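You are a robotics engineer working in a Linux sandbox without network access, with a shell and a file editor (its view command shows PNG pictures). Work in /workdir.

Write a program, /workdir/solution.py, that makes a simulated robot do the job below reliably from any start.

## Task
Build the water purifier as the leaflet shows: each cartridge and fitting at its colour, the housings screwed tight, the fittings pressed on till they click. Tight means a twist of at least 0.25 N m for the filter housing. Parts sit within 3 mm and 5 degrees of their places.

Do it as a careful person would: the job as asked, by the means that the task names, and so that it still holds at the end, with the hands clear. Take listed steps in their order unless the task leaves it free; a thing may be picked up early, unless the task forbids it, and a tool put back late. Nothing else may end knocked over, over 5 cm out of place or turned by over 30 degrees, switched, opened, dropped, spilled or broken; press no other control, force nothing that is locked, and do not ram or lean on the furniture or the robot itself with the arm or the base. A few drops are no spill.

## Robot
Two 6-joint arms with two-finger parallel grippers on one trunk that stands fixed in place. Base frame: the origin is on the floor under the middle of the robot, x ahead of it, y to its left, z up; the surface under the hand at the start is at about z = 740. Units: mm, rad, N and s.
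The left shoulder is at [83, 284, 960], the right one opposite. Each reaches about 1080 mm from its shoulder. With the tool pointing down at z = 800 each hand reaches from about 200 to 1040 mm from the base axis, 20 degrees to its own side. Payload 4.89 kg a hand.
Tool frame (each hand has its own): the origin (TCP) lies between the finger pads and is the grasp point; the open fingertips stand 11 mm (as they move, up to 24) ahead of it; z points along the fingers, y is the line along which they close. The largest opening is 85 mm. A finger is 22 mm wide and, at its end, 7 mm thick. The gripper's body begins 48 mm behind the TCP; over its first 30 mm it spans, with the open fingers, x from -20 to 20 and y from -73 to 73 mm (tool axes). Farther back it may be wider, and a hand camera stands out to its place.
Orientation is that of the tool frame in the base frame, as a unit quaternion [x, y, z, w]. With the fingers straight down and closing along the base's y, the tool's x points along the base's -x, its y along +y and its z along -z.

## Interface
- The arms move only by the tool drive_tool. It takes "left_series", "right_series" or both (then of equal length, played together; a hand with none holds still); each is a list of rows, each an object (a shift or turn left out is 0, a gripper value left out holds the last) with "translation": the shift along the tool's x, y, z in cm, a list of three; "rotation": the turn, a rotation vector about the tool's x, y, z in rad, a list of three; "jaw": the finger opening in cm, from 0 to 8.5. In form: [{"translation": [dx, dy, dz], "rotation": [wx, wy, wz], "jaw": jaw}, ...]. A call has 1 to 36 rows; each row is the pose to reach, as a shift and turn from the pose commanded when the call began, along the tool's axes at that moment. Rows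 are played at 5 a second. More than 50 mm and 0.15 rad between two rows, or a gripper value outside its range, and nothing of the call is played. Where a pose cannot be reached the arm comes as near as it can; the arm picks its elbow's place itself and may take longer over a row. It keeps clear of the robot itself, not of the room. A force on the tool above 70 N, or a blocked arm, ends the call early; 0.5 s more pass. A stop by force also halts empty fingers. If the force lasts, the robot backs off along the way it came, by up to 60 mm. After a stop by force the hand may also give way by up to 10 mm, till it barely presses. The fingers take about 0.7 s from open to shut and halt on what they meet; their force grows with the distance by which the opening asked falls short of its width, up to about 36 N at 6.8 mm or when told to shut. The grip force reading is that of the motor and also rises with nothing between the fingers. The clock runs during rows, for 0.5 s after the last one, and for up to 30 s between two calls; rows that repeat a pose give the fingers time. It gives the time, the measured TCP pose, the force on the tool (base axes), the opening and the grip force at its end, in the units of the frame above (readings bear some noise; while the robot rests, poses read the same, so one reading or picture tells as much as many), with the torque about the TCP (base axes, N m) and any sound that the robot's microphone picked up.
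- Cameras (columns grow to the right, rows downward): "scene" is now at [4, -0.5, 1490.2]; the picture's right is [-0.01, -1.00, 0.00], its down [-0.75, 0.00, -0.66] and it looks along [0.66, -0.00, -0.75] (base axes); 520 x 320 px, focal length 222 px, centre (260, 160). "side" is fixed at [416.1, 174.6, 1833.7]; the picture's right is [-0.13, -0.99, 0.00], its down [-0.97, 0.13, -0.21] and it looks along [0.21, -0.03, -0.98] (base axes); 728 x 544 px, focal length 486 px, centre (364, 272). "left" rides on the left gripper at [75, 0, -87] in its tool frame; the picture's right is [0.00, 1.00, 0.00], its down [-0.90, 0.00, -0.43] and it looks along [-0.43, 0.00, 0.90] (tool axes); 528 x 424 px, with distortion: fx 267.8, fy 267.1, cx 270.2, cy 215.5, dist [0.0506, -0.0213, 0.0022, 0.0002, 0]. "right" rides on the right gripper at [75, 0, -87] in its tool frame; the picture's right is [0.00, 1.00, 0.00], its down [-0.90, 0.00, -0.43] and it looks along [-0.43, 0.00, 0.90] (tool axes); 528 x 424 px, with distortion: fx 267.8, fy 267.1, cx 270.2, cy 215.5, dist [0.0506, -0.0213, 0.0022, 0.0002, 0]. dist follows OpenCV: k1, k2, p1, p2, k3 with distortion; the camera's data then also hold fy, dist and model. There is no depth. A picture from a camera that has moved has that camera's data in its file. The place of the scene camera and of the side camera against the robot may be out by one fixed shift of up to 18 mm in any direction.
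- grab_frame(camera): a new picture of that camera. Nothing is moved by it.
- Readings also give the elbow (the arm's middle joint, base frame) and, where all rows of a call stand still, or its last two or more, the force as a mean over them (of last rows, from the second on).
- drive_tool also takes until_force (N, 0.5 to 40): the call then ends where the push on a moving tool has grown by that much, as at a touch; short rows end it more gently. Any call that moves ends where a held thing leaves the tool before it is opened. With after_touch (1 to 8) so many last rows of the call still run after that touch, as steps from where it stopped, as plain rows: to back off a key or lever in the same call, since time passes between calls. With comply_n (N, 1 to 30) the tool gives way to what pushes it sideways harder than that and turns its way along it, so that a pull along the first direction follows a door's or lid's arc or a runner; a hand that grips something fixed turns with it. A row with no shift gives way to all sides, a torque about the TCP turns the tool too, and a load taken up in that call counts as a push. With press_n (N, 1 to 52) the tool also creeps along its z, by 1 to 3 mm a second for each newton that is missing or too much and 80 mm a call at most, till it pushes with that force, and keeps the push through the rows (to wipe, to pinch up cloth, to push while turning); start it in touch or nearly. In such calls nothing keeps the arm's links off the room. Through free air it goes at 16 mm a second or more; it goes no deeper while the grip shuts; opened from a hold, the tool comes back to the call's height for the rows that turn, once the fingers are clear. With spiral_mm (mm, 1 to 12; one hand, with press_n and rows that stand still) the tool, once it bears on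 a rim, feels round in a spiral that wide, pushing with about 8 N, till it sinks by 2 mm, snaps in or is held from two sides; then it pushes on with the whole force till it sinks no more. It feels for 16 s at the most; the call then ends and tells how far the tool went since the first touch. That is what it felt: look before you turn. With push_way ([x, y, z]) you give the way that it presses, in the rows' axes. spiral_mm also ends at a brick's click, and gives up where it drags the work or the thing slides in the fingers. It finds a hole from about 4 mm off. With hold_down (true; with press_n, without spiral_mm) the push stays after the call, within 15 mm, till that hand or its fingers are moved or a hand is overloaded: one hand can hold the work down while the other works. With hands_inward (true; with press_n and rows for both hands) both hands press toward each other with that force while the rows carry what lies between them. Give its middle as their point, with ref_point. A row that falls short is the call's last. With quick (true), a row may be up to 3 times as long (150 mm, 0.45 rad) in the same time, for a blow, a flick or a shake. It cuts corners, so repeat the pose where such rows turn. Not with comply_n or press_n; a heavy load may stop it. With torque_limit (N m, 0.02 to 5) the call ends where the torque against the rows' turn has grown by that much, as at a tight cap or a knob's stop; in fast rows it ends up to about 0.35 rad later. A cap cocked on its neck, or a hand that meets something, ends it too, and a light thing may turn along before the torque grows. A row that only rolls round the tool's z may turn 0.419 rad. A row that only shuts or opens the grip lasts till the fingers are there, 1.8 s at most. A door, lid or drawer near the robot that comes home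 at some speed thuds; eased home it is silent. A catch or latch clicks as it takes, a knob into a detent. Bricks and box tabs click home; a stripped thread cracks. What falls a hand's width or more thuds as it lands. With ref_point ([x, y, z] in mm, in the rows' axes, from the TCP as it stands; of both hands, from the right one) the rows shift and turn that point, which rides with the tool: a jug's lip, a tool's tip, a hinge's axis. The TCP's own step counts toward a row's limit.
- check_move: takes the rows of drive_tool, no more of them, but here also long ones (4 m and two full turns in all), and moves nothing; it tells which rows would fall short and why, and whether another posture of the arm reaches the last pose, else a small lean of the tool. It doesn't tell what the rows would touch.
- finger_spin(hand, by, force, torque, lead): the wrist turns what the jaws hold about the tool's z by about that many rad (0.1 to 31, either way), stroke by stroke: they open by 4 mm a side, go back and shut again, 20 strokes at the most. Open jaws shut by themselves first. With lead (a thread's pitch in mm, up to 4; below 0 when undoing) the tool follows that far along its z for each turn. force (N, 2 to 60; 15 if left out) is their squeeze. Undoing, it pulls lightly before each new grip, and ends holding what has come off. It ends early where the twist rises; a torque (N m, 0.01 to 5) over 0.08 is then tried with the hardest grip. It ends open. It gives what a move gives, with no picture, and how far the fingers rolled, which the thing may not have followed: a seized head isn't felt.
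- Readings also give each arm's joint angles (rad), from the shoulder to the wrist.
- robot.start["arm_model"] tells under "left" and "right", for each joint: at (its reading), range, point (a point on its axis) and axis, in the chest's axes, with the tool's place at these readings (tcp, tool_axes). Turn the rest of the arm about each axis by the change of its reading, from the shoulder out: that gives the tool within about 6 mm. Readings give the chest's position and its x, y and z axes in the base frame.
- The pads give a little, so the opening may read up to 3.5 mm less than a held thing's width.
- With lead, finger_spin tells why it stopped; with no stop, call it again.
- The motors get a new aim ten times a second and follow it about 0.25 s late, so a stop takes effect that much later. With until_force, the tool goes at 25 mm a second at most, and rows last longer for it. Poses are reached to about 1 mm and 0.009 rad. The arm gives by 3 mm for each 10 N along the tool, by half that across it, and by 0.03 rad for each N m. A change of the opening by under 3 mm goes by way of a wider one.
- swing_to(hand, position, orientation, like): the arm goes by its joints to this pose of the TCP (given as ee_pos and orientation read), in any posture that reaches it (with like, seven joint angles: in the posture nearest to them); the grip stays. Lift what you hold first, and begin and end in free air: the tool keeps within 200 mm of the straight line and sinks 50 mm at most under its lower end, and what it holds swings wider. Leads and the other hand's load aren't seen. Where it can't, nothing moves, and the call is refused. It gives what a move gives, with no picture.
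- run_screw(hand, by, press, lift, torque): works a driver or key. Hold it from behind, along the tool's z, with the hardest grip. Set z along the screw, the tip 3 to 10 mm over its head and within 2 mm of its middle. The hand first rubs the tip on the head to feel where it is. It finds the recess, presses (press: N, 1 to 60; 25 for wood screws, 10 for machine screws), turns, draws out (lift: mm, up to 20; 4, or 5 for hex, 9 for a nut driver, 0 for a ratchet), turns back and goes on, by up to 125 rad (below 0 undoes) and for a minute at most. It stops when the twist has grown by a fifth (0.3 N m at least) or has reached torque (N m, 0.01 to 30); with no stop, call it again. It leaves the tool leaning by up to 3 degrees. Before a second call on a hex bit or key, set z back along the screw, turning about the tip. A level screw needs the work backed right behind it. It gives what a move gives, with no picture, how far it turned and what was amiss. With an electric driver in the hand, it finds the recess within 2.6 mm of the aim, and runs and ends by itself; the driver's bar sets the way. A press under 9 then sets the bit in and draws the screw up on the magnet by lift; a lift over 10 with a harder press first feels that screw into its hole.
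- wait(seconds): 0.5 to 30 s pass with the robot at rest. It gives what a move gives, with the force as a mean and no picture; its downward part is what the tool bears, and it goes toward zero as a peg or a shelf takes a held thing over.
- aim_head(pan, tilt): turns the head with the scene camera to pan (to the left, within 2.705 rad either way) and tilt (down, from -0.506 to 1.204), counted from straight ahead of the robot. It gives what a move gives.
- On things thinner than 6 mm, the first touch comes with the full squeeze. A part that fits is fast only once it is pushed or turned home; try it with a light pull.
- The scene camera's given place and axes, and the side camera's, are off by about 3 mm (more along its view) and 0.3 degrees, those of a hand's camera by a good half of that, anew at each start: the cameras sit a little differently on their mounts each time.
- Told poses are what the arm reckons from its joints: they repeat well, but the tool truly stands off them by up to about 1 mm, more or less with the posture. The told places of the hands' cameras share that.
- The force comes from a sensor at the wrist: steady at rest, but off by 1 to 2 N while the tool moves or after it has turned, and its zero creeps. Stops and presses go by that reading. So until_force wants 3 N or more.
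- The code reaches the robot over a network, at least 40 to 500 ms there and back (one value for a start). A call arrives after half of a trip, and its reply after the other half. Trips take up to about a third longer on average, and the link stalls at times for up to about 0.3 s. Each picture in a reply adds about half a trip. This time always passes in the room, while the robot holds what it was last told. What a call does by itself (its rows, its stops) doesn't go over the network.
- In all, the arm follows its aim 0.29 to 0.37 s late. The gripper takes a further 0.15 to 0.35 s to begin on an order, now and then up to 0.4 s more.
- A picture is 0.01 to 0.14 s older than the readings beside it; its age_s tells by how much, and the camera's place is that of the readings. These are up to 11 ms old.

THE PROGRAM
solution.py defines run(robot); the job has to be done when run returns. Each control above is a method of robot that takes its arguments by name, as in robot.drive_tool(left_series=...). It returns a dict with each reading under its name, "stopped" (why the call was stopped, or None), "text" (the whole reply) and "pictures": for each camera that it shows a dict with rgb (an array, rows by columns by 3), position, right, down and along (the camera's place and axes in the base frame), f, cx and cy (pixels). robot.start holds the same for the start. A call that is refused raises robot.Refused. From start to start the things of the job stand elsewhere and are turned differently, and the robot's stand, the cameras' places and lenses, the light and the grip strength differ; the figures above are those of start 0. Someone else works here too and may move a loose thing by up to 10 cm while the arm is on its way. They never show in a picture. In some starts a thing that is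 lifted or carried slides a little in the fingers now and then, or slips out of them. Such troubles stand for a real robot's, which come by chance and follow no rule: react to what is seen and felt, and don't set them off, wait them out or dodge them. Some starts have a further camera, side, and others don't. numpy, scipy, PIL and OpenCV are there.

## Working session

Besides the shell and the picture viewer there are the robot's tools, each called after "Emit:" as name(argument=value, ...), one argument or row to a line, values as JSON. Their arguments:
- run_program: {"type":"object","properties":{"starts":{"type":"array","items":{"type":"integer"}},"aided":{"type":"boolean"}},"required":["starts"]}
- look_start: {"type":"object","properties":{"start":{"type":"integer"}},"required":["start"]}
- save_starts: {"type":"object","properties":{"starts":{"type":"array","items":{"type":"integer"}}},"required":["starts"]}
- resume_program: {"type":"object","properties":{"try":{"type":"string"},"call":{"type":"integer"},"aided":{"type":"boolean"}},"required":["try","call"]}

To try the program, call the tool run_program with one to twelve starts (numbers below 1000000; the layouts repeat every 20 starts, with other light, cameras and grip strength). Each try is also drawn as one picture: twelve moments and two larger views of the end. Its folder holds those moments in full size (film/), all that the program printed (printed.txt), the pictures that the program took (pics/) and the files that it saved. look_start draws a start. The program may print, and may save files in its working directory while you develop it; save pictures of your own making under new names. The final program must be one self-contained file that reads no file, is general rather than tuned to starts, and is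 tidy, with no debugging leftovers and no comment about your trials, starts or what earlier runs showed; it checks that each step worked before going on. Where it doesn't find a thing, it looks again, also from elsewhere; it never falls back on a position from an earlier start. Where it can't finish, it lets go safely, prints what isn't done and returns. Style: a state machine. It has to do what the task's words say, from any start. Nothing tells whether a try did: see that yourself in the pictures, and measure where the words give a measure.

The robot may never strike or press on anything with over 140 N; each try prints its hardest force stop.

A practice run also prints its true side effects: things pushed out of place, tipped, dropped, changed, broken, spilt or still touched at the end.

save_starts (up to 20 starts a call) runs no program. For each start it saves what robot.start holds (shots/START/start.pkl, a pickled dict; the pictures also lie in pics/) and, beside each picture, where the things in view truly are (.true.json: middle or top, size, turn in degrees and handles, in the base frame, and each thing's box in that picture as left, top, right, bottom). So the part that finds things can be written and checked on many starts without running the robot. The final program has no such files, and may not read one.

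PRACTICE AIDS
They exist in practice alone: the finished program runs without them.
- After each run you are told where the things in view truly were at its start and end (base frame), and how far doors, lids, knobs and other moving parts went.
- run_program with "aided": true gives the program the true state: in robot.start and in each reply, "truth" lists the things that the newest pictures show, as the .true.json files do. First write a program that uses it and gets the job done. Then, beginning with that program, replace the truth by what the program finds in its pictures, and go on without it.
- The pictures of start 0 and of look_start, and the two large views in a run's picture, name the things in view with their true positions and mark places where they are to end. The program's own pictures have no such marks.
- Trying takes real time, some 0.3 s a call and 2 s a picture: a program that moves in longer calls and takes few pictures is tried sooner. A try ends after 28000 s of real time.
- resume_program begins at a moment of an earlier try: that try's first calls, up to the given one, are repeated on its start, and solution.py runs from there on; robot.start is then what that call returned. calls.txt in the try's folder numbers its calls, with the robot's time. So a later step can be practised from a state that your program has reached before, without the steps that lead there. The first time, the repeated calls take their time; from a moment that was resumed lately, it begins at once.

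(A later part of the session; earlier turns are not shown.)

```bash
cd /workdir && cat src/15_parts.py src/30_view.py
```

```text
# ------------------------------------------------------------------ the kit

DECK = 32.0
BOSS_TOP = DECK + 12
BOSS_X = (-84.5, 0.0, 84.5)
BOSS_Y = 30.2
PEG_X = (-98.7, -34.25, 34.25, 98.7)
PEG_Y = -40.2
TABLE_HALF_WIDTH = 700.0
TRAY_HALF = np.array([158.0, 142.0])
TRAY_FLOOR = 4.0
TRAY_RIM = 14.0
RAIL_TOP = 12.7
SPOUT_PEG = (20.0, -30.0)
CARD = turn(deg(30) * Y)
PRESENT = 0.35


@dataclass(frozen=True)
class Grip:
    """Where the fingers may take a part: round a point, with their tips `beyond` mm past it.
    The less sure a grip is, the higher is its cost."""
    point: tuple
    width: float
    beyond: float
    headings: tuple = tuple(range(0, 360, 15))
    cost: float = 0.0


@dataclass(eq=False)
class Kind:
    """A sort of thing.  Its spots (colour, points, weight) are what a search looks for.  Each of its
    rests, standing first, tells which way of it then points up (tilt from z and heading, in degrees).
    A true fit of it is better than `least`.  A round thing's outline shows no heading;
    a keyed part is mounted at the base's heading; `sweep` bounds the headings that are searched.
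    A thing that looks quite different once it has fallen over has a second kind for that look."""
    name: str
    body: Body
    spots: list
    rests: tuple = ((0, 0),)
    grips: tuple = ()
    least: float = PRESENT
    round: bool = True
    keyed: bool = False
    sweep: float = 180
    lying: "Kind" = None

    def seen_at(self, pose):
        return self.lying if self.lying and pose[2, 2] < 0.7 else self

    def resting(self):
        for tilt, way in self.rests:
            pose = turn(-deg(tilt) * Y) @ turn(-deg(way) * Z)
            middle = apply(pose, self.body.middle) * (tilt > 20)
            yield shift(-middle[:2], -apply(pose, self.body.points)[:, 2].min()) @ pose

    @property
    def small(self):
        return bool(self.body.extent < 30)


def tilted(*tilts):
    return tuple((tilt, 0) for tilt in tilts)


def hoops(radius, *heights, count=6):
    return np.vstack([radius * circle(count) + height * Z for height in heights])


def table_kind():
    """The origin is in the middle of the top's front edge; the floor shows before it and on its right."""
    def border(out):
        corner = np.array([-out, -TABLE_HALF_WIDTH - out, 0])
        return np.vstack([spaced(corner, corner + 1100 * Y, 70), spaced(corner, corner + 400 * X, 40)])

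    outline = oblong_mark(shift(1000, 0, 0), 1000, TABLE_HALF_WIDTH, (-1, 0, 1.3), 15)
    near = (outline.rows[:, 0] < 400) & (outline.rows[:, 1] < 400)
    top = Block((0, -TABLE_HALF_WIDTH, -30), (900, TABLE_HALF_WIDTH, 0))
    spots = [(brown, border(8), 1), (brown, border(-8), -1)]
    return Kind("table", Body([top], [Mark(outline.rows[near], Z)]), spots, round=False, sweep=15)


def base_kind():
    on_white = (-0.7, 0, -0.3)
    solids = [Block((-127, -67, 0), (127, 67, DECK - 1))]
    for x, tint in zip(BOSS_X, ((0, 0.3, -1), DARK, on_white)):
        at = shift(x, BOSS_Y, 0)
        solids.append(Turned([(23, DECK), (23, BOSS_TOP)], None, at))
        solids.append(Turned([(5.7, BOSS_TOP), (5.7, DECK + 26), (4.7, DECK + 27)], tint, at))
    solids += [Turned([(5, DECK), (5, DECK + 14)], None, shift(x, PEG_Y, 0)) for x in PEG_X]
    tints = ((-0.8, -0.3, 0.3), (0, -0.2, -0.8), (0, -0.5, -0.5), DARK)
    marks = [disc_mark(np.array([x, PEG_Y, DECK]), 13, tint) for x, tint in zip(PEG_X, tints)]
    marks += [oblong_mark(shift(x, -9, DECK), 18, 4.3, tint, 2) for x, tint in zip(BOSS_X[1:], (DARK, on_white))]
    marks.append(Brink(oblong_mark(shift(0, 0, DECK - 1.1), 127.7, 67.7, LIGHT, 5).rows, Z))
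    spots = [(colour, hoops(9, DECK, count=4) + (x, PEG_Y, 0), 0.25) for x, colour in zip(PEG_X, (blue, gold, red))]
    spots.append((green, spaced((70, -9, DECK), (100, -9, DECK), 10), 0.25))
    return Kind("base", Body(solids, marks), spots, round=False)


def leaflet_kind():
    solids = [Block((-2, -212, 0), (8, 212, 306), CARD), Block((0, -212, 0), (190, 212, 8))]
    outline = oblong_mark(CARD @ shift(0, 0, 155.5) @ turn(-np.pi / 2 * Y), 148.5, 210, ANY, 8)
    icons = ((orange, [(77, 180)]), (red, [(-166, 180), (-148, 44), (-147, 138)]), (blue, [(76, 95), (-93, 44)]),
             (pale_blue, [(-100, 72), (-134, 72), (-168, 72)]))
    spots = [(colour, apply(CARD, [(0, *place) for place in places]), 0.25) for colour, places in icons]
    return Kind("leaflet", Body(solids, [outline]), spots, round=False, sweep=45)


def tray_kind():
    (a, b), solids = TRAY_HALF, []
    for side in (np.eye(4), turn(np.pi * Z)):
        solids += [Block((a - 5, -b, 0), (a, b, TRAY_RIM), side), Block((-a, b - 5, 0), (a, b, TRAY_RIM), side)]
    inner, outer = (oblong_mark(shift(0, 0, TRAY_RIM), a + d, b + d, ANY, 55).rows[:, :3] for d in (-8, 10))
    outline = oblong_mark(shift(0, 0, TRAY_RIM - 1), a, b, TEAL, 8)
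    return Kind("tray", Body(solids, [outline]), [(teal, inner, 1), (teal, outer, -1)], round=False, sweep=90)


def rack_kinds():
    """What stands up from the trays' floors: pegs on the right one, rails and cups on the left one."""
    def stub(radius, x, y):
        return Turned([(radius, 0), (radius, RAIL_TOP)], None, shift(x, y, 0))

    pegs = [stub(3, *place) for place in (SPOUT_PEG, (5, 84), (-98, 59), (-98, -82))]
    cups = [stub(9.5, -3, y) for y in (-89, 1, 91)]
    rails = [Block((-121, y + side - 2.5, 0), (-77, y + side + 2.5, RAIL_TOP - 1))
             for y in (-89, 1, 91) for side in (-16.5, 16.5)]
    return Kind("pegs", Body(pegs), []), Kind("rails and cups", Body(rails + cups), [])


def ring_kind():
    body = Body([Turned([(24.7, 0), (28.7, 0), (29.75, 1.8), (28.7, 3.6), (24.7, 3.6), (23.7, 1.8)], DARK, hollow=True)])
    spots = [(black, hoops(26.7, 2, count=16), 1.3), (black, hoops(13, 2), -0.7), (black, hoops(38, 2), -0.6)]
    return Kind("sealing ring", body, spots, grips=(Grip((0, 0, 1.8), 59, 3.3),), least=0.5)


def cartridge_kind(name, tint, colour):
    body = Body([Turned([(19.65, 0), (19.65, 90.6)], tint)], [disc_mark(90.6 * Z, 6.5, DARK)])
    spots = [(colour, hoops(16, 6, 32, 58, 86), 1), (colour, hoops(32, 102), -0.5)]
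    return Kind(f"{name} cartridge", body, spots, tilted(0, 90), (Grip((0, 0, 74), 39, 13),), least=0.55)


def bung_kind():
    body = Body([Turned([(4.5, 0), (5.4, 1), (5.4, 10.3)], ORANGE),
                 Turned([(11.75, 10.3), (11.75, 19.9), (11.3, 20.4)], ORANGE)])
    spots = [(orange, np.vstack([hoops(9, 12, 19), hoops(3, 2, count=3)]), 1), (orange, hoops(22, 18), -0.8)]
    grips = tuple(Grip((0, 0, z), 23.5, 3.5, cost=cost) for z, cost in ((15.5, 0), (17.7, 1.2), (10.8, 1.2)))
    return Kind("top bung", body, spots, tilted(0, 56, 90, 180), grips, least=0.55)


def housing_kind():
    bands = [band_mark(28.9, 14, Z, BLUE), band_mark(28.9, 95.5, -Z, BLUE), band_mark(28.9, 112.4, Z, BLUE)]
    body = Body([Turned([(28.9, 0), (28.9, 112.9), (26.6, 115.2)], BLUE)], bands)
    spots = [(pale_blue, hoops(25, 5, 40, 75, 110), 1), (pale_blue, hoops(42, 128), -0.5)]
    return Kind("filter housing", body, spots, tilted(0, 90), (Grip((0, 0, 101), 58, 14),))


def knob_kind():
    body = Body([Turned([(9, 0), (9, 13.5)], RED), Turned([(13.6, 13.5), (13.6, 25.5), (11.5, 27.6)], RED)],
                [disc_mark(0 * Z, 5.5, DARK, -Z)])
    spots = [(red, np.vstack([hoops(11, 15, 26), hoops(6, 2, count=4)]), 1)]
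    return Kind("tap knob", body, spots, tilted(0, 71, 90, 180), (Grip((0, 0, 17), 27.5, 4),), least=0.48)


def gauge_kind():
    body = Body([Turned([(8.7, 0), (8.7, 16.8)], YELLOW), Turned([(17.15, 16.8), (17.15, 29.7)], YELLOW)],
                [disc_mark(29.7 * Z, 15.05, (-0.3, 0, 1)), disc_mark(0 * Z, 5.5, DARK, -Z)])
    spots = [(gold, np.vstack([hoops(15.5, 18, 27, count=8), hoops(6, 2, count=4)]), 1),
             (bright, hoops(9, 30), 0.4), (gold, hoops(30, 27), -0.6), (bright, hoops(26, 30), -0.4)]
    grips = (Grip((0, 0, 19.5), 34, 4),)
    return Kind("pressure gauge", body, spots, tilted(0, 64, 90, 180), grips, least=0.45, keyed=True)


def elbow_kind():
    nozzle = shift(0, 0, 23.9) @ turn(-np.pi / 2 * Y)
    body = Body([Turned([(9.25, 0), (9.25, 30.3), (6.75, 32.8)], BLUE),
                 Turned([(6.83, 0), (6.83, 20.1)], BLUE, nozzle), Turned([(5.5, 20.1), (5.5, 23.2)], None, nozzle)])
    spots = [(blue, np.vstack([hoops(6, 3, 28, count=4), apply(nozzle, hoops(3, 17, count=4))]), 1)]
    grips = (Grip((-7, 0, 19), 32.4, 4, (90, 270)), Grip((0, 0, 19), 18.5, 4, (0, 180)),
             *(Grip((-7, side, 19), 32.4, 4, (81, 99, 261, 279), 2) for side in (-3.5, 3.5)))
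    rests = (*tilted(0, 50, 180), (90, 81), (90, -81))
    return Kind("inlet elbow", body, spots, rests, grips, least=0.48, round=False, keyed=True)


def spout_kind():
    """The spout stands only on its peg in a tray, and leans there; by one grip its bend hides its foot."""
    a = np.linspace(0, np.pi, 34)
    arc = np.stack([0 * a, 30 * np.cos(a) - 30, 97.2 + 30 * np.sin(a)], 1)
    line = np.vstack([spaced(37.4 * Z, arc[0], 3), arc, spaced(arc[-1], arc[-1] - 12 * Z, 3)])
    body = Body([Turned([(9.5, 0), (9.5, 33.4), (5.5, 37.4)], ANY), Tube(line, 3.9, ANY)])
    beside = np.vstack([line[19::8] + side * X for side in (-14, 14)])
    along = np.vstack([line[::3], 10 * Z, 25 * Z])
    spots = [(chrome, along, 1), (chrome, beside, -0.8)]
    grips = (Grip((0, -7, 104), 7.9, 18, (270,)), Grip((0, -7, 104), 7.9, 18, (90,), cost=2),
             Grip((0, 0, 25), 19, 3, (0, 90, 180, 270)), *(Grip((x, 0, 25), 19, 3, (0, 180), 1) for x in (-2, 2)))
    rests = ((4, 90), (90, 5), (90, 175))
    streak = Kind("glint", Body([Tube(line, 2.2, LIGHT), Tube(spaced(0 * Z, 33 * Z, 3), 4.5, LIGHT)]), [(glint, along, 1)])
    return Kind("spout", body, spots, rests, grips, least=0.4, round=False, keyed=True, lying=streak)


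TABLE, BASE, LEAFLET, TRAY, RACKS = table_kind(), base_kind(), leaflet_kind(), tray_kind(), rack_kinds()
RING, BUNG, HOUSING = ring_kind(), bung_kind(), housing_kind()
CARTRIDGES = (cartridge_kind("sediment", CREAM, cream), cartridge_kind("carbon", DARK, black),
              cartridge_kind("membrane", GREEN, green))
ELBOW, GAUGE, KNOB, SPOUT = FITTINGS = elbow_kind(), gauge_kind(), knob_kind(), spout_kind()
KIT = {HOUSING: 3, **dict.fromkeys(CARTRIDGES, 1), KNOB: 1, BUNG: 3, GAUGE: 1, ELBOW: 1, RING: 3, SPOUT: 1}


@dataclass(eq=False)
class Thing:
    kind: Kind
    pose: np.ndarray
    mounted: bool = False

    @property
    def middle(self):
        return apply(self.pose, self.kind.body.middle)

    @property
    def top(self):
        return (self.kind.body.points @ self.pose[2, :3]).max() + self.pose[2, 3]

    @property
    def rest(self):
        """Its pose, brought over the origin of level ground."""
        return shift(-self.middle[:2], -apply(self.pose, self.kind.body.points)[:, 2].min()) @ self.pose

    @property
    def upright(self):
        return self.pose[2, 2] > 0.95

    def pieces(self):
        return [apply(self.pose, piece) for piece in self.kind.body.pieces]

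    def distance(self, points, limit):
        """The distance of points from the thing, as far as it is under the limit."""
        body, local = self.kind.body, apply(inverse(self.pose), points)
        near = (abs(local - body.middle) < body.half + np.expand_dims(limit, -1)).all(-1)
        distances = np.zeros(near.shape) + limit
        if near.any():
            distances[near] = np.minimum(distances[near], body.distance(local[near]))
        return distances

# ------------------------------------------------------------------ pictures and fitting

def straightened(picture):
    """A picture's pixels without the lens's distortion, the mask of those that exist, and its lens."""
    lens = np.array([[picture["f"], 0, picture["cx"]], [0, picture.get("fy", picture["f"]), picture["cy"]], [0, 0, 1]])
    rgb = picture["rgb"].astype(np.float32)
    maps = cv2.initUndistortRectifyMap(lens, np.array(picture.get("dist", np.zeros(5))), None, lens,
                                       rgb.shape[1::-1], cv2.CV_32FC1)
    exists = cv2.remap(np.ones(rgb.shape[:2], np.uint8), *maps, cv2.INTER_NEAREST)
    return cv2.remap(rgb, *maps, cv2.INTER_CUBIC, borderMode=cv2.BORDER_REPLICATE), exists, lens


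def grown(mask, by):
    return cv2.dilate(mask, np.ones((2 * by + 1, 2 * by + 1), np.uint8), borderValue=1)


class View:
    """A hand camera's picture.  Once balanced, its colours are such that the table is about (1, 1, 1)."""

    def __init__(self, picture, tool, opening, mount):
        rgb, exists, self.lens = straightened(picture)
        self.rgb = cv2.GaussianBlur(rgb, (0, 0), 0.7)
        self.tool = tool
        self.remount(mount)
        fingers = self.cover([apply(tool, piece) for piece in finger_pieces(opening)])
        self.free = 1 - grown(fingers | (1 - exists), 3)
        self.hue = self.saturation = self.light = None

    def remount(self, mount):
        pose = self.tool @ mount
        self.eye, self.matrix = pose[:3, 3], self.lens @ inverse(pose)[:3]

    def taken_from(self, tool):
        """The view as it would be from another pose, which holds true of what rides with the hand."""
        view = copy.copy(self)
        view.eye, view.matrix = apply(tool @ inverse(self.tool), self.eye), self.matrix @ self.tool @ inverse(tool)
        view.tool = tool
        return view

    def balance(self, white):
        self.rgb /= white.astype(np.float32)
        logs = np.log(self.rgb.clip(0) + 0.04)
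        reds, blues = logs[..., 0] - logs[..., 1], logs[..., 2] - logs[..., 1]
        self.hue, self.saturation = np.degrees(np.arctan2(blues, reds)), np.hypot(reds, blues)
        self.light = self.rgb.mean(-1)

    def project(self, points):
        q = apply(self.matrix, points)
        return q[..., :2] / np.maximum(q[..., 2:], 1)

    def sample(self, image, pixels):
        flat = pixels.reshape(-1, 2).astype(np.float32)
        grid = np.resize(flat, (len(flat) // 1024 + 1, 1024, 2))
        values = cv2.remap(image, grid, None, cv2.INTER_LINEAR)
        return values.reshape(-1, *image.shape[2:])[:len(flat)].reshape(pixels.shape[:-1] + image.shape[2:])

    def shows(self, points):
        return self.sample(self.free, self.project(points)) > 0

    def cover(self, pieces):
        mask = np.zeros(self.rgb.shape[:2], np.uint8)
        for piece in pieces:
            corners = np.round(np.clip(self.project(piece), -3000, 3000) * 8).astype(np.int32)
            cv2.fillConvexPoly(mask, cv2.convexHull(corners), 1, shift=3)
        return mask

    def normals(self, rows):
        """The pixels of edge rows and their outward normals in the picture."""
        pixels = self.project(rows[:, :3])
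        along = self.project(rows[:, :3] + 0.2 * rows[:, 3:6]) - pixels
        normals = unit(np.stack([along[:, 1], -along[:, 0]], 1))
        out = self.project(rows[:, :3] + 0.2 * rows[:, 6:9]) - pixels
        return pixels, normals * np.where((normals * out).sum(1) < 0, -1, 1)[:, None]


def table_white(views, table):
    """The commonest colour on the table top, which is the table's own grey."""
    points = np.mgrid[500:1100:10, -650:650:10, table:table + 1].reshape(3, -1).T
    pixels = np.vstack([view.sample(view.rgb, view.project(points))[view.shows(points)] for view in views])
    chroma = np.log(pixels.clip(1))
    chroma -= chroma.mean(1, keepdims=True)
    mode = np.median(chroma, 0)
    for share in (50, 40, 30, 30):
        apart = np.linalg.norm(chroma - mode, axis=1)
        alike = apart <= np.percentile(apart, share)
        mode = np.median(chroma[alike], 0)
    return np.exp(mode) * np.median(pixels[alike])


@dataclass
class Match:
    """A body's edge points beside the edges that a view shows for them."""
    view: View
    points: np.ndarray
    normals: np.ndarray
    found: np.ndarray
    weights: np.ndarray

    def errors(self, pose):
        return ((self.view.project(apply(pose, self.points)) - self.found) * self.normals).sum(1)


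def contrast(step, tints):
    """How well colour steps from inside to outside suit their tints."""
    grey = step.mean(-1, keepdims=True)
    untinted = np.sqrt(grey[..., 0] ** 2 + 2 * ((step - grey) ** 2).sum(-1))
    return np.where(tints.any(-1), (step * tints).sum(-1), untinted)


def hidden_by(things, points, eye):
    sight = points + np.arange(2, 260, 6)[:, None, None] * unit(eye - points)
    hidden = np.zeros(len(points), bool)
    for thing in things:
        hidden |= thing.distance(sight, 2).min(0) < 1
    return hidden


def match_edges(view, body, pose, reach, others=(), masked=True):
    rows = body.edges(apply(inverse(pose), view.eye))
    if masked:
        points = apply(pose, rows[:, :3])
        rows = rows[view.shows(points) & ~hidden_by(others, points, view.eye)]
    pixels, normals = view.normals(moved_edges(pose, rows))
    offsets = np.arange(-reach - 1.5, reach + 1.6, 0.5)
    line = pixels[:, None] + offsets[:, None] * normals[:, None]
    aside = normals[:, None, ::-1] * (1, -1)
    colours = view.sample(view.rgb, np.array([line - aside, line, line + aside])).mean(0)
    response = contrast(colours[:, :-4] - colours[:, 4:], rows[:, None, 9:])
    offsets, middle = offsets[3:-3], response[:, 1:-1]
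    peaks = np.where((middle >= response[:, :-2]) & (middle >= response[:, 2:]), middle, 0)
    best = (peaks / (1 + (offsets / reach) ** 2)).argmax(1)
    index = np.arange(len(rows))
    before, top, after = (response[index, best + k] for k in range(3))
    where = offsets[best] + np.clip(0.25 * (after - before) / np.maximum(2 * top - before - after, 1e-6), -0.5, 0.5)
    weights = np.clip((peaks[index, best] - 0.025) / 0.06, 0, 1)
    return Match(view, rows[:, :3], normals, pixels + where[:, None] * normals, weights)


def robust_step(errors_of, weights, spread, stiffness, strayed):
    """One Gauss-Newton solution that discounts outliers and is held near zero by a stiffness."""
    count = len(stiffness)
    errors = errors_of(np.zeros(count))
    slopes = np.stack([(errors_of(1e-3 * e) - errors) / 1e-3 for e in np.eye(count)], 1)
    step = np.zeros(count)
    for _ in range(6):
        weighted = slopes.T * weights / (1 + ((errors + slopes @ step) / spread) ** 2)
        step = -np.linalg.solve(weighted @ slopes + np.diag(stiffness), weighted @ errors + stiffness * strayed)
    return step


def freedom(shifts=(), turns=()):
    """The ways in which a fit may move a body: a step of 1 is 1 mm or 1 degree."""
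    return np.array([[*v, 0, 0, 0] for v in shifts] + [[0, 0, 0, *deg(v)] for v in turns])


def fit(body, pose, views, ways, reaches=(6, 4, 2.5, 2), others=()):
    """Moves a body onto its edges in the views; gives the pose and the share of edges found there."""
    pivot = apply(pose, body.middle)
    total = np.zeros(len(ways))

    def pose_at(amounts):
        move = amounts @ ways
        return shift(pivot + move[:3]) @ turn(move[3:]) @ shift(-pivot) @ pose

    for reach in reaches:
        matches = [match_edges(view, body, pose_at(total), reach, others) for view in views]
        weights = np.concatenate([m.weights for m in matches])
        if len(weights) < 12:
            return pose, 0.0

        def errors_of(step):
            return np.concatenate([m.errors(pose_at(total + step)) for m in matches])

        total = total + robust_step(errors_of, weights, reach / 4, np.full(len(ways), 0.02), total)
    return pose_at(total), float(np.mean(weights * np.exp(-0.5 * errors_of(0) ** 2)))


def calibrate(views, base):
    """Finds how a camera sits on its hand from views of the base and of the fingertips.
    Gives that pose and the share of edges that are found with it."""
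    def arrange(amounts):
        mount = shift(amounts[:3]) @ CAMERA_MOUNT @ turn(deg(amounts[3:6]))
        for view in views:
            view.remount(mount)
        return mount, shift(amounts[6:9]) @ base @ turn(deg(amounts[9]) * Z)

    def pads_found(amounts):
        arrange(amounts)
        return sum(match_edges(view, PADS, view.tool, 3, masked=False).weights.mean() for view in views)

    total = max((np.r_[offset, [0] * 7] for offset in np.mgrid[-8:9:2, -8:9:2, -5:6:5].reshape(3, -1).T), key=pads_found)
    stiffness = np.array([0.3] * 3 + [30] * 3 + [0.001, 0.001, 10, 0.001])
    for reach in (9, 6, 4, 2, 2):
        pose = arrange(total)[1]
        on_base = [match_edges(view, BASE.body, pose, reach) for view in views]
        on_pads = [match_edges(view, PADS, view.tool, reach, masked=False) for view in views]
        weights = np.concatenate([m.weights for m in on_base + on_pads])

        def errors_of(step):
            pose = arrange(total + step)[1]
            return np.concatenate([m.errors(pose) for m in on_base] + [m.errors(m.view.tool) for m in on_pads])

        total = total + robust_step(errors_of, weights, reach / 4, stiffness, total)
    return arrange(total)[0], float(np.mean(weights * np.exp(-0.5 * errors_of(0) ** 2)))
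```

```bash
cd /workdir && cat src/35_find.py src/40_hand.py
```

```text
# ------------------------------------------------------------------ finding things

WORK_AREA = ((260, -1000), (1150, 800))
GOOD = 0.8


class Search:
    """Lays views over each other, level by level, on a grid over a stretch of the table."""

    def __init__(self, views, low, high, cell, known=()):
        self.views, self.low, self.cell = views, np.array(low, float), cell
        self.size = tuple(np.ceil((np.array(high) - low) / cell).astype(int))
        self.points = np.dstack([*(self.low[:, None, None] + cell * np.indices(self.size)), np.zeros(self.size)])
        self.open = [view.free.astype(np.float32) for view in views]
        self.colours, self.levels = {}, {}
        for thing in known:
            self.leave_out(thing)

    def leave_out(self, thing):
        for view, unexplained in zip(self.views, self.open):
            unexplained[grown(view.cover(thing.pieces()), 2) > 0] = 0
        self.levels.clear()

    def level(self, colour, z):
        """For each cell at height z, how much the views agree that it has the colour."""
        z = 3 * round(z / 3)
        if colour not in self.colours:
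            self.colours[colour] = [colour(view).astype(np.float32) for view in self.views]
        if (colour, z) not in self.levels:
            cells = np.array([[0, self.cell, self.low[0]], [self.cell, 0, self.low[1]], [0, 0, z], [0, 0, 1]])
            sums = sum(cv2.warpPerspective(cv2.merge([likeness * unexplained, unexplained]), view.matrix @ cells,
                                           self.size[::-1], flags=cv2.INTER_LINEAR | cv2.WARP_INVERSE_MAP)
                       for view, likeness, unexplained in zip(self.views, self.colours[colour], self.open))
            self.levels[colour, z] = sums[..., 0] / (sums[..., 1] + 0.3)
        return self.levels[colour, z]

    def scores(self, kind, pose):
        """How well the kind's spots suit the views when the pose is shifted to each cell."""
        total = np.zeros(self.size, np.float32)
        for colour, points, weight in kind.seen_at(pose).spots:
            for point in apply(pose, points):
                steps = np.round(point[:2] / self.cell).astype(int)
                here, there = ([slice(max(0, k), max(0, n + min(0, k))) for k, n in zip(way * steps, self.size)]
                               for way in (-1, 1))
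                total[tuple(here)] += np.float32(weight / len(points)) * self.level(colour, point[2])[tuple(there)]
        return total

    def guesses(self, kind, rest, count, allowed=True):
        """The best allowed cells and headings for a thing that rests in this way, with their scores."""
        spread = max(np.linalg.norm(apply(rest, points)[:, :2], axis=1).max() for _, points, _ in kind.spots)
        step = min(30, 100 * self.cell / spread) if has_heading(kind, rest) else 360
        poses = [turn(deg(angle) * Z) @ rest for angle in np.arange(-kind.sweep, kind.sweep, step)]
        best, which = np.full(self.size, -1, np.float32), np.zeros(self.size, int)
        for k, pose in enumerate(poses):
            scores = self.scores(kind, pose)
            which[scores > best] = k
            best = np.maximum(best, scores)
        best *= allowed
        for _ in range(count):
            cell = np.unravel_index(best.argmax(), self.size)
            yield best[cell], shift(self.points[cell]) @ poses[which[cell]]
            cv2.circle(best, (int(cell[1]), int(cell[0])), int(max(spread, 20) / self.cell), -1, -1)


@dataclass
class Reading:
    """A pose that a part may have: how well its outline fits there, and its merit against other readings."""
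    merit: float
    quality: float
    pose: np.ndarray


def has_heading(kind, pose):
    return not kind.round or bool(abs(pose[2, 2]) < 0.95)


def variants(kind, pose):
    """A guessed pose, and the turns of it that colour alone cannot tell from it."""
    step = 360
    if has_heading(kind, pose):
        step = 90 if kind.small else 180 if kind is HOUSING else 360
    middle = apply(pose, kind.body.middle)
    return [shift(middle) @ turn(deg(angle) * Z) @ shift(-middle) @ pose for angle in range(0, 360, step)]


def postures(kind, pose):
    """All the ways in which a part might rest where it seems to have this pose."""
    middle, floor = apply(pose, kind.body.middle), apply(pose, kind.body.points)[:, 2].min()
    return [shift(middle[:2], floor) @ turn(deg(angle) * Z) @ rest
            for rest in kind.resting() for angle in range(0, 360, 60 if has_heading(kind, rest) else 360)]


def nearest_views(kind, pose, views):
    views = [view for view in views if view.shows(apply(pose, kind.body.points[::7])).mean() > 0.4]
    return sorted(views, key=lambda view: np.linalg.norm(view.eye - pose[:3, 3]))[:4]


def measure(kind, pose, views, others):
    """Fits a part that rests on level ground to the nearest views that show it."""
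    views = nearest_views(kind, pose, views)
    return fit(kind.seen_at(pose).body, pose, views, level_ways(kind, pose), (5, 3, 2), others) if views else (pose, 0.0)


def measure_aslant(kind, pose, views, others):
    """Fits a part that may lean on something, which takes two views."""
    views, reaches = nearest_views(kind, pose, views), (9, 9, 6, 4, 2.5, 2)
    return fit(kind.seen_at(pose).body, pose, views, all_ways(kind, pose), reaches, others) if views[1:] else (pose, 0.0)


def level_ways(kind, pose):
    return freedom([X, Y], [Z] * has_heading(kind, pose))


def all_ways(kind, pose):
    return freedom([X, Y, Z], pose[:3, :3].T[:2 if kind.round else 3])


def refit(body, pose, views, likely, unlikely, others=()):
    """Fits a body close to where it is expected.  A wider fit counts only where it is clearly better."""
    best = fit(body, pose, views, likely, (4, 2.5, 2), others)
    for ways, margin in ((likely, 0.05), (unlikely, 0.15)):
        wider = fit(body, best[0], views, ways, (9, 6, 4, 2.5, 2), others) if len(ways) and best[1] < 1 - margin else best
        best = wider if wider[1] > best[1] + margin else best
    return best


def with_heading(kind, pose, views):
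    """A standing gauge's heading shows only in its red needle, which rests at -135 degrees.
    Where glare hides the needle, the heading stays as it was."""
    if kind is not GAUGE or pose[2, 2] < 0.95:
        return pose
    redness, dial = np.zeros(360), [hoops(radius, kind.body.height, count=360) for radius in range(3, 10)]
    for view in (view for view in views if view.shows(apply(pose, dial)).all()):
        centred = fit(kind.body, pose, [view], freedom([X, Y]), (3, 2))[0]
        redness += view.sample(view.rgb, view.project(apply(centred, dial))).mean(0) @ (1, -0.7, -0.3)
    redness = np.mean([np.roll(redness, k) for k in range(-6, 7)], axis=0)
    plain = redness.max() > np.roll(redness, -redness.argmax())[40:-40].max() + 0.04
    return pose @ turn(deg(redness.argmax() + 135) * Z) if plain else pose


class Assembly:
    """The base and all that is mounted on it, to be fitted as one body."""
    middle = BASE.body.middle

    def __init__(self, pose, things):
        self.things = [Thing(thing.kind, inverse(pose) @ thing.pose) for thing in things]

    def edges(self, eye):
        seen = []
        for thing in self.things:
            rows = moved_edges(thing.pose, thing.kind.body.edges(apply(inverse(thing.pose), eye)))
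            seen.append(rows[~hidden_by([other for other in self.things[1:] if other is not thing], rows[:, :3], eye)])
        return np.vstack(seen)


def sits_at(kind, pose, seat, slack=1):
    """A housing may stand farther off, since the fingers will centre it on its thread."""
    offset, lean = (8, 8) if kind is HOUSING else (3, 5)
    return apart(pose, seat) < slack * offset and angle_between(pose[:3, 2], seat[:3, 2]) < slack * deg(lean)


class Scene:
    """What stands where on the table."""

    def __init__(self):
        self.level = 740.0
        self.table = None
        self.things = []

    def all(self, kind):
        return [thing for thing in self.things if thing.kind is kind]

    def loose(self, kind):
        return [thing for thing in self.all(kind) if not thing.mounted]

    def besides(self, *things):
        return [thing for thing in self.things if thing not in things]

    @property
    def masking(self):
        """The things on which no part is looked for."""
        return [thing for thing in self.things if thing.kind not in (TRAY, *RACKS)]

    def margin(self, points):
        """How far points are inside the stretch of the table on which things stand."""
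        local = apply(inverse(self.table), points)
        return np.minimum(local[..., 0], TABLE_HALF_WIDTH - 30 - abs(local[..., 1]))

    def from_wall(self, points):
        """A wall may stand just beyond the table's left end."""
        return TABLE_HALF_WIDTH + 30 - apply(inverse(self.table), points)[..., 1]

    def on_tray(self, points, inside):
        return np.any([(abs(apply(inverse(tray.pose), points)[..., :2]) < TRAY_HALF - inside).all(-1)
                       for tray in self.all(TRAY)], axis=0)

    def on_deck(self, points):
        return (abs(apply(inverse(self.base.pose), points)[..., :2]) < BASE.body.half[:2]).all(-1)

    def floor(self, points):
        return self.level + np.maximum(TRAY_FLOOR * self.on_tray(points, 3), DECK * self.on_deck(points))

    def settled(self, kind, pose):
        """The pose, lowered or raised till the part rests on the table, on a tray or on the base."""
        floor = self.floor(apply(pose, kind.body.middle))
        return shift(0, 0, floor - apply(pose, kind.body.points)[:, 2].min()) @ pose

    def furniture(self, kind, search, others):
        """The pose of a large thing, or None."""
        fits = [fit(kind.body, pose, search.views, level_ways(kind, pose), (8, 4, 2), others)
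                for score, pose in search.guesses(kind, shift(0, 0, self.level), 2) if score > 0.3]
        pose, quality = max(fits, key=lambda entry: entry[1], default=(None, 0))
        return pose if quality > 0.3 else None

    def furnish(self, views):
        """Finds the table, the base, the leaflet and the trays; tells whether all were found."""
        search, self.things = Search(views, *WORK_AREA, 5), []
        self.table = self.furniture(TABLE, search, ())
        for kind in (BASE, LEAFLET, TRAY, TRAY):
            pose = self.furniture(kind, search, self.things)
            if pose is not None:
                self.things.append(Thing(kind, pose))
                search.leave_out(self.things[-1])
        trays = sorted(self.all(TRAY), key=lambda tray: tray.middle[1])
        self.things += [Thing(rack, tray.pose) for rack, tray in zip(RACKS, trays)]
        return self.table is not None and len(self.things) == 6

    def stock(self, views):
        """Finds all loose parts on the table and the trays afresh."""
        self.things = [thing for thing in self.things if thing.kind not in KIT or self.on_deck(thing.middle)]
        search = Search(views, *WORK_AREA, 3, self.masking)
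        for kind, count in KIT.items():
            for _ in range(count - len(self.all(kind))):
                if self.enlist(kind, views, self.table_readings(kind, search, kind.least + 0.1)):
                    search.leave_out(self.things[-1])

    def guesses(self, kind, search, rests, allowed, raised=0.0):
        """Scores and poses by colour alone, of a part that rests on what is under it, or so far over the table."""
        lift, count = shift(0, 0, self.level + max(raised, 2)), 8 if kind is SPOUT else 2 if raised else 3
        return [(score, pose if raised else self.settled(kind, pose))
                for rest in rests for score, pose in search.guesses(kind, lift @ rest, count, allowed)]

    def readings(self, kind, views, guesses, good):
        """Fits a part from the better guesses.  Where no fit on level ground is good, it may lean on something."""
        enough, found = 0.6 * max([0.5] + [score for score, _ in guesses]), []
        starts = [(score, start) for score, pose in guesses if score >= enough for start in variants(kind, pose)]
        for score, start in starts:
            pose, quality = measure(kind, start, views, self.things)
            found.append(Reading(quality + 0.5 * score, quality, pose))
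        ranked = sorted(zip(found, starts), key=lambda entry: -entry[0].merit)
        for _, (score, start) in ranked[:8] if all(reading.quality < good for reading in found) else ():
            pose, quality = measure_aslant(kind, shift(0, 0, 6) @ start, views, self.things)
            found.append(Reading(quality - 0.12 + 0.5 * score, quality - 0.12, pose))
        return found

    def table_readings(self, kind, search, good):
        """Readings on the table and the trays, where most parts stand.
        Only on a tray can a spout stand, or a ring lie on rails."""
        standing, *tipped = kind.resting()
        on_table, on_tray = self.margin(search.points) > 0, self.on_tray(search.points, 25)
        guesses = self.guesses(kind, search, [standing], on_tray if kind is SPOUT else on_table)
        if kind is RING:
            guesses += self.guesses(kind, search, [standing], on_tray, RAIL_TOP)
        found = self.readings(kind, search.views, guesses, good)
        if kind.small or all(reading.quality < good for reading in found):
            lying = self.readings(kind, search.views, self.guesses(kind, search, tipped, on_table), good)
            found += [replace(reading, merit=reading.merit - 0.1 * kind.small) for reading in lying]
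        return found

    def deck_readings(self, kind, views):
        """Readings on the base, on a boss or on a cartridge.  A spout finds no rest there."""
        around = self.base.middle[:2]
        known = [thing for thing in self.things if thing.kind in KIT and not (kind.small and thing.kind in CARTRIDGES)]
        search = Search(views, around - 150, around + 150, 3, known)
        heights = () if kind is SPOUT else (DECK, BOSS_TOP, BOSS_TOP + CARTRIDGES[0].body.height)
        guesses = [self.guesses(kind, search, kind.resting(), self.on_deck(search.points), height) for height in heights]
        return self.readings(kind, views, sum(guesses, []), GOOD)

    def seat_readings(self, kind, views, seat):
        """Readings at a part's seat, upright or leaning."""
        return self.readings(kind, views, [(0.6, seat @ turn(lean)) for lean in (0 * Z, *deg(8) * circle(6))], GOOD)

    def enlist(self, kind, views, readings):
        """Adds a part by the best of the readings that are good enough; tells whether there was one.
        Any thin streak looks somewhat like a spout, which therefore needs merit too."""
        fair = [r for r in readings if r.quality > kind.least and (kind is not SPOUT or r.merit > 0.75)]
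        if fair:
            best = max(fair, key=lambda reading: reading.merit)
            self.things.append(Thing(kind, with_heading(kind, best.pose, views)))
        return bool(fair)

    def seek(self, kind, views, around, reach, seat=None):
        """Looks for a part round a point, on the base, and at a seat if one is given; tells whether it was found."""
        search = Search(views, around[:2] - reach, around[:2] + reach, 3, self.masking)
        found = self.table_readings(kind, search, GOOD)
        if all(reading.quality < GOOD for reading in found) and self.on_deck(search.points).any():
            found += self.deck_readings(kind, views) + ([] if seat is None else self.seat_readings(kind, views, seat))
        return self.enlist(kind, views, found)

    def confirm(self, thing, views):
        """Measures a loose part anew; tells whether it is still there in the last view that should show it."""
        kind, pose, others = thing.kind, thing.pose, self.besides(thing)
        views = [view for view in views if self.in_sight(thing, view) > 0.3] or views
        if kind.small:
            pose, quality = measure(kind, pose, views, others)
            rivals = [measure(kind, other, views, others) for other in postures(kind, pose) if 0.2 < quality < 0.8]
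            pose = max([(pose, quality + 0.1), *rivals], key=lambda entry: entry[1])[0]
        body, unlikely = kind.seen_at(pose).body, all_ways(kind, pose) if len(views) > 1 else ()
        pose, quality = refit(body, pose, views, level_ways(kind, pose), unlikely, others)
        there = min(quality, fit(body, pose, views[-1:], level_ways(kind, pose), (2,), others)[1]) > kind.least
        if there:
            thing.pose = with_heading(kind, max(pose, self.settled(kind, pose), key=lambda p: p[2, 3]), views)
        return there

    def in_sight(self, thing, view):
        """The share of the thing that nothing else hides in the view."""
        points = apply(thing.pose, thing.kind.body.points[::5])
        return (view.shows(points) & ~hidden_by(self.besides(thing), points, view.eye)).mean()

    def review(self, view, target):
        """Follows up the loose parts near the target that the view shows plainly."""
        for thing in self.besides(target):
            near = thing.kind in KIT and not thing.mounted and apart(thing.pose, target.pose) < 220
            plain = near and self.in_sight(thing, view) > 0.85
            if plain and measure(thing.kind, thing.pose, [view], self.besides(thing))[1] < 0.25:
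                self.things.remove(thing)
                if not self.seek(thing.kind, [view], thing.middle, 130):
                    self.things.append(thing)

    @property
    def base(self):
        return self.all(BASE)[0]

    @property
    def spout_peg(self):
        return apply(self.all(RACKS[0])[0].pose, (*SPOUT_PEG, TRAY_FLOOR))

    @property
    def built(self):
        return [self.base] + [thing for thing in self.things if thing.mounted]

    def move_base(self, pose):
        move = pose @ inverse(self.base.pose)
        for thing in self.built:
            thing.pose = move @ thing.pose

    def confirm_base(self, views):
        """Measures the base anew, with all that is mounted on it; tells whether it is still there."""
        pose = self.base.pose
        pose, quality = refit(Assembly(pose, self.built), pose, views, level_ways(BASE, pose), (), self.besides(*self.built))
        if quality > PRESENT:
            self.move_base(pose)
        return quality > PRESENT

    def seek_base(self, views):
        around = self.base.middle[:2]
        pose = self.furniture(BASE, Search(views, around - 320, around + 320, 5), ())
        if pose is not None:
            self.move_base(pose)
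        return pose is not None

    def confirm_seat(self, thing, seat, views):
        """Tells whether the views show the part at the seat, and if so takes its measured pose.
        A bung that lies askew in its hole looks much like a seated one, so it has to fit well."""
        kind = thing.kind
        pose, quality = refit(kind.body, seat, views, level_ways(kind, seat), all_ways(kind, seat), self.besides(thing))
        sits = quality > kind.least + 0.22 * (kind is BUNG) and sits_at(kind, pose, seat)
        if sits:
            thing.pose = pose
        return sits


# ------------------------------------------------------------------ moving a hand

HOMES = {"left": (380, 330, 1250), "right": (380, -500, 1250)}
MOST_ROWS = 36
STEP, TWIST, FAST_ROLL = 46.0, 0.14, 0.38


class Trouble(Exception):
    """Something did not go as planned."""


class Hand:
    """One arm with its gripper and its camera."""

    def __init__(self, robot, name):
        self.robot, self.name, self.reply = robot, name, robot.start
        self.arm = Arm(np.add(robot.start["chest position"], robot.start["arm_model"][name]["point"][0]))
        self.home = placed(FINGERS_DOWN, HOMES[name])
        self.mount, self.white, self.picture = CAMERA_MOUNT, None, None

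    def reading(self, key):
        return np.array(self.reply[f"{self.name}_{key}"])

    @property
    def tool(self):
        return placed(turn(Rotation.from_quat(self.reading("orientation")).as_rotvec()), self.reading("ee_pos"))

    @property
    def opening(self):
        return float(self.reading("width").clip(0, WIDEST))

    @property
    def roll(self):
        return float(self.arm.roll(self.tool))

    @property
    def torque(self):
        return float(self.reading("wrist_torque")[2])

    @property
    def parked(self):
        return apart(self.tool, self.home) < 10

    def distance_when_parked(self, points):
        """The distance of points from upright posts that hold the parked hand, its shoulder and the trunk."""
        feet = np.array([self.home[:3, 3] + (-30, 0, 90), self.arm.root * (1, 0.83, 0), (-20, 0, 0)])
        offsets = np.minimum(points[..., None, :] - feet, (np.inf, np.inf, 0))
        return (np.sqrt(np.einsum("...i,...i", offsets, offsets)) - (130, 168, 130)).min(-1)

    def heard_click(self):
        return any(sound in str(self.reply.get("heard")) for sound in ("snap", "click"))

    def outlook(self, tool, opening):
        """A view that only tells what the camera would have in sight from a pose."""
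        return View(self.picture, tool, opening, self.mount)

    def look(self):
        self.picture = self.robot.grab_frame(camera=self.name)["pictures"][self.name]
        view = View(self.picture, self.tool, self.opening, self.mount)
        if self.white is not None:
            view.balance(self.white)
        return view

    def rows(self, tools):
        moves = inverse(self.tool) @ np.array(tools)
        return [{"translation": (move[:3, 3] / 10).tolist(), "rotation": rotvec_of(move).tolist()} for move in moves]

    def play(self, rows, **options):
        """Plays the rows of one call; tells whether it was stopped."""
        self.reply = self.robot.drive_tool(**{f"{self.name}_series": rows}, **options)
        return bool(self.reply["stopped"])

    def follow(self, tools, **options):
        """Goes through any number of poses, turning by under half a turn a call; tells whether it was stopped."""
        while tools:
            rows = self.rows(tools[:MOST_ROWS])
            rows = list(itertools.takewhile(lambda row: np.linalg.norm(row["rotation"]) < 2.95, rows))
            if self.play(rows, **options):
                return True
            tools = tools[len(rows):] if apart(self.tool, tools[len(rows) - 1]) < 10 else []
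        return False

    def travel(self, corners, step=STEP):
        """Goes from corner to corner through free air, pausing for a row at each."""
        for way in (corners, corners[-1:]):
            lines = [self.arm.line(start, end, step, TWIST) + [end] for start, end in zip([self.tool, *way], way)]
            if self.follow(sum(lines, [])):
                raise Trouble(self.reply["stopped"])
            if apart(self.tool, way[-1]) < 4 and turned_apart(self.tool, way[-1]) < 0.05:
                return
        raise Trouble("the arm fell short of its aim")

    def feel(self, start, end, force):
        """Goes slowly from the start to the end, or till it touches; tells whether it touched."""
        tools = self.arm.line(start, end, max(2.5, apart(start, end) / 30), TWIST)
        touched = self.follow(self.arm.line(self.tool, start, 4, TWIST / 2) + tools, until_force=force)
        if not touched and apart(self.tool, end) > 10:
            raise Trouble("the arm fell short of its aim")
        return touched

    def spiral(self):
        """Feels round for the way straight down."""
        self.play([{"translation": [0, 0, 0]}] * 6, press_n=10, spiral_mm=4, push_way=(-self.tool[2, :3]).tolist())

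    def pause(self):
        self.reply = self.robot.wait(seconds=1)

    def grip(self, opening):
        if abs(opening - self.opening) > 2:
            self.play([{"jaw": float(np.clip(opening, 0, WIDEST)) / 10}])

    def twist(self, hold, angle, step=FAST_ROLL, lead=0.0, **options):
        """Turns the tool round the axis of a part, along a thread of the given lead; tells whether it was stopped."""
        axis = -hold.pose[2, :3]
        step = min(step, FAST_ROLL if axis[2] > 0.999 else TWIST)
        rows = [{"translation": (hold.turning(a, lead)[:3, 3] / 10).tolist(), "rotation": (a * axis).tolist()}
                for a in np.linspace(0, angle, int(abs(angle) / step) + 2)[1:MOST_ROWS + 1]]
        return abs(angle) > 0.02 and self.play(rows, **options)


def travel_together(hands, goals):
    """Brings both hands straight to poses with the fingers down."""
    lines = [hand.arm.line(hand.tool, goal, STEP, TWIST) for hand, goal in zip(hands, goals)]
    count = max(map(len, lines)) + 1
    series = {f"{hand.name}_series": hand.rows(line + line[-1:] * (count - len(line)))
              for hand, line in zip(hands, lines)}
    reply = hands[0].robot.drive_tool(**series)
    for hand in hands:
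        hand.reply = reply
```

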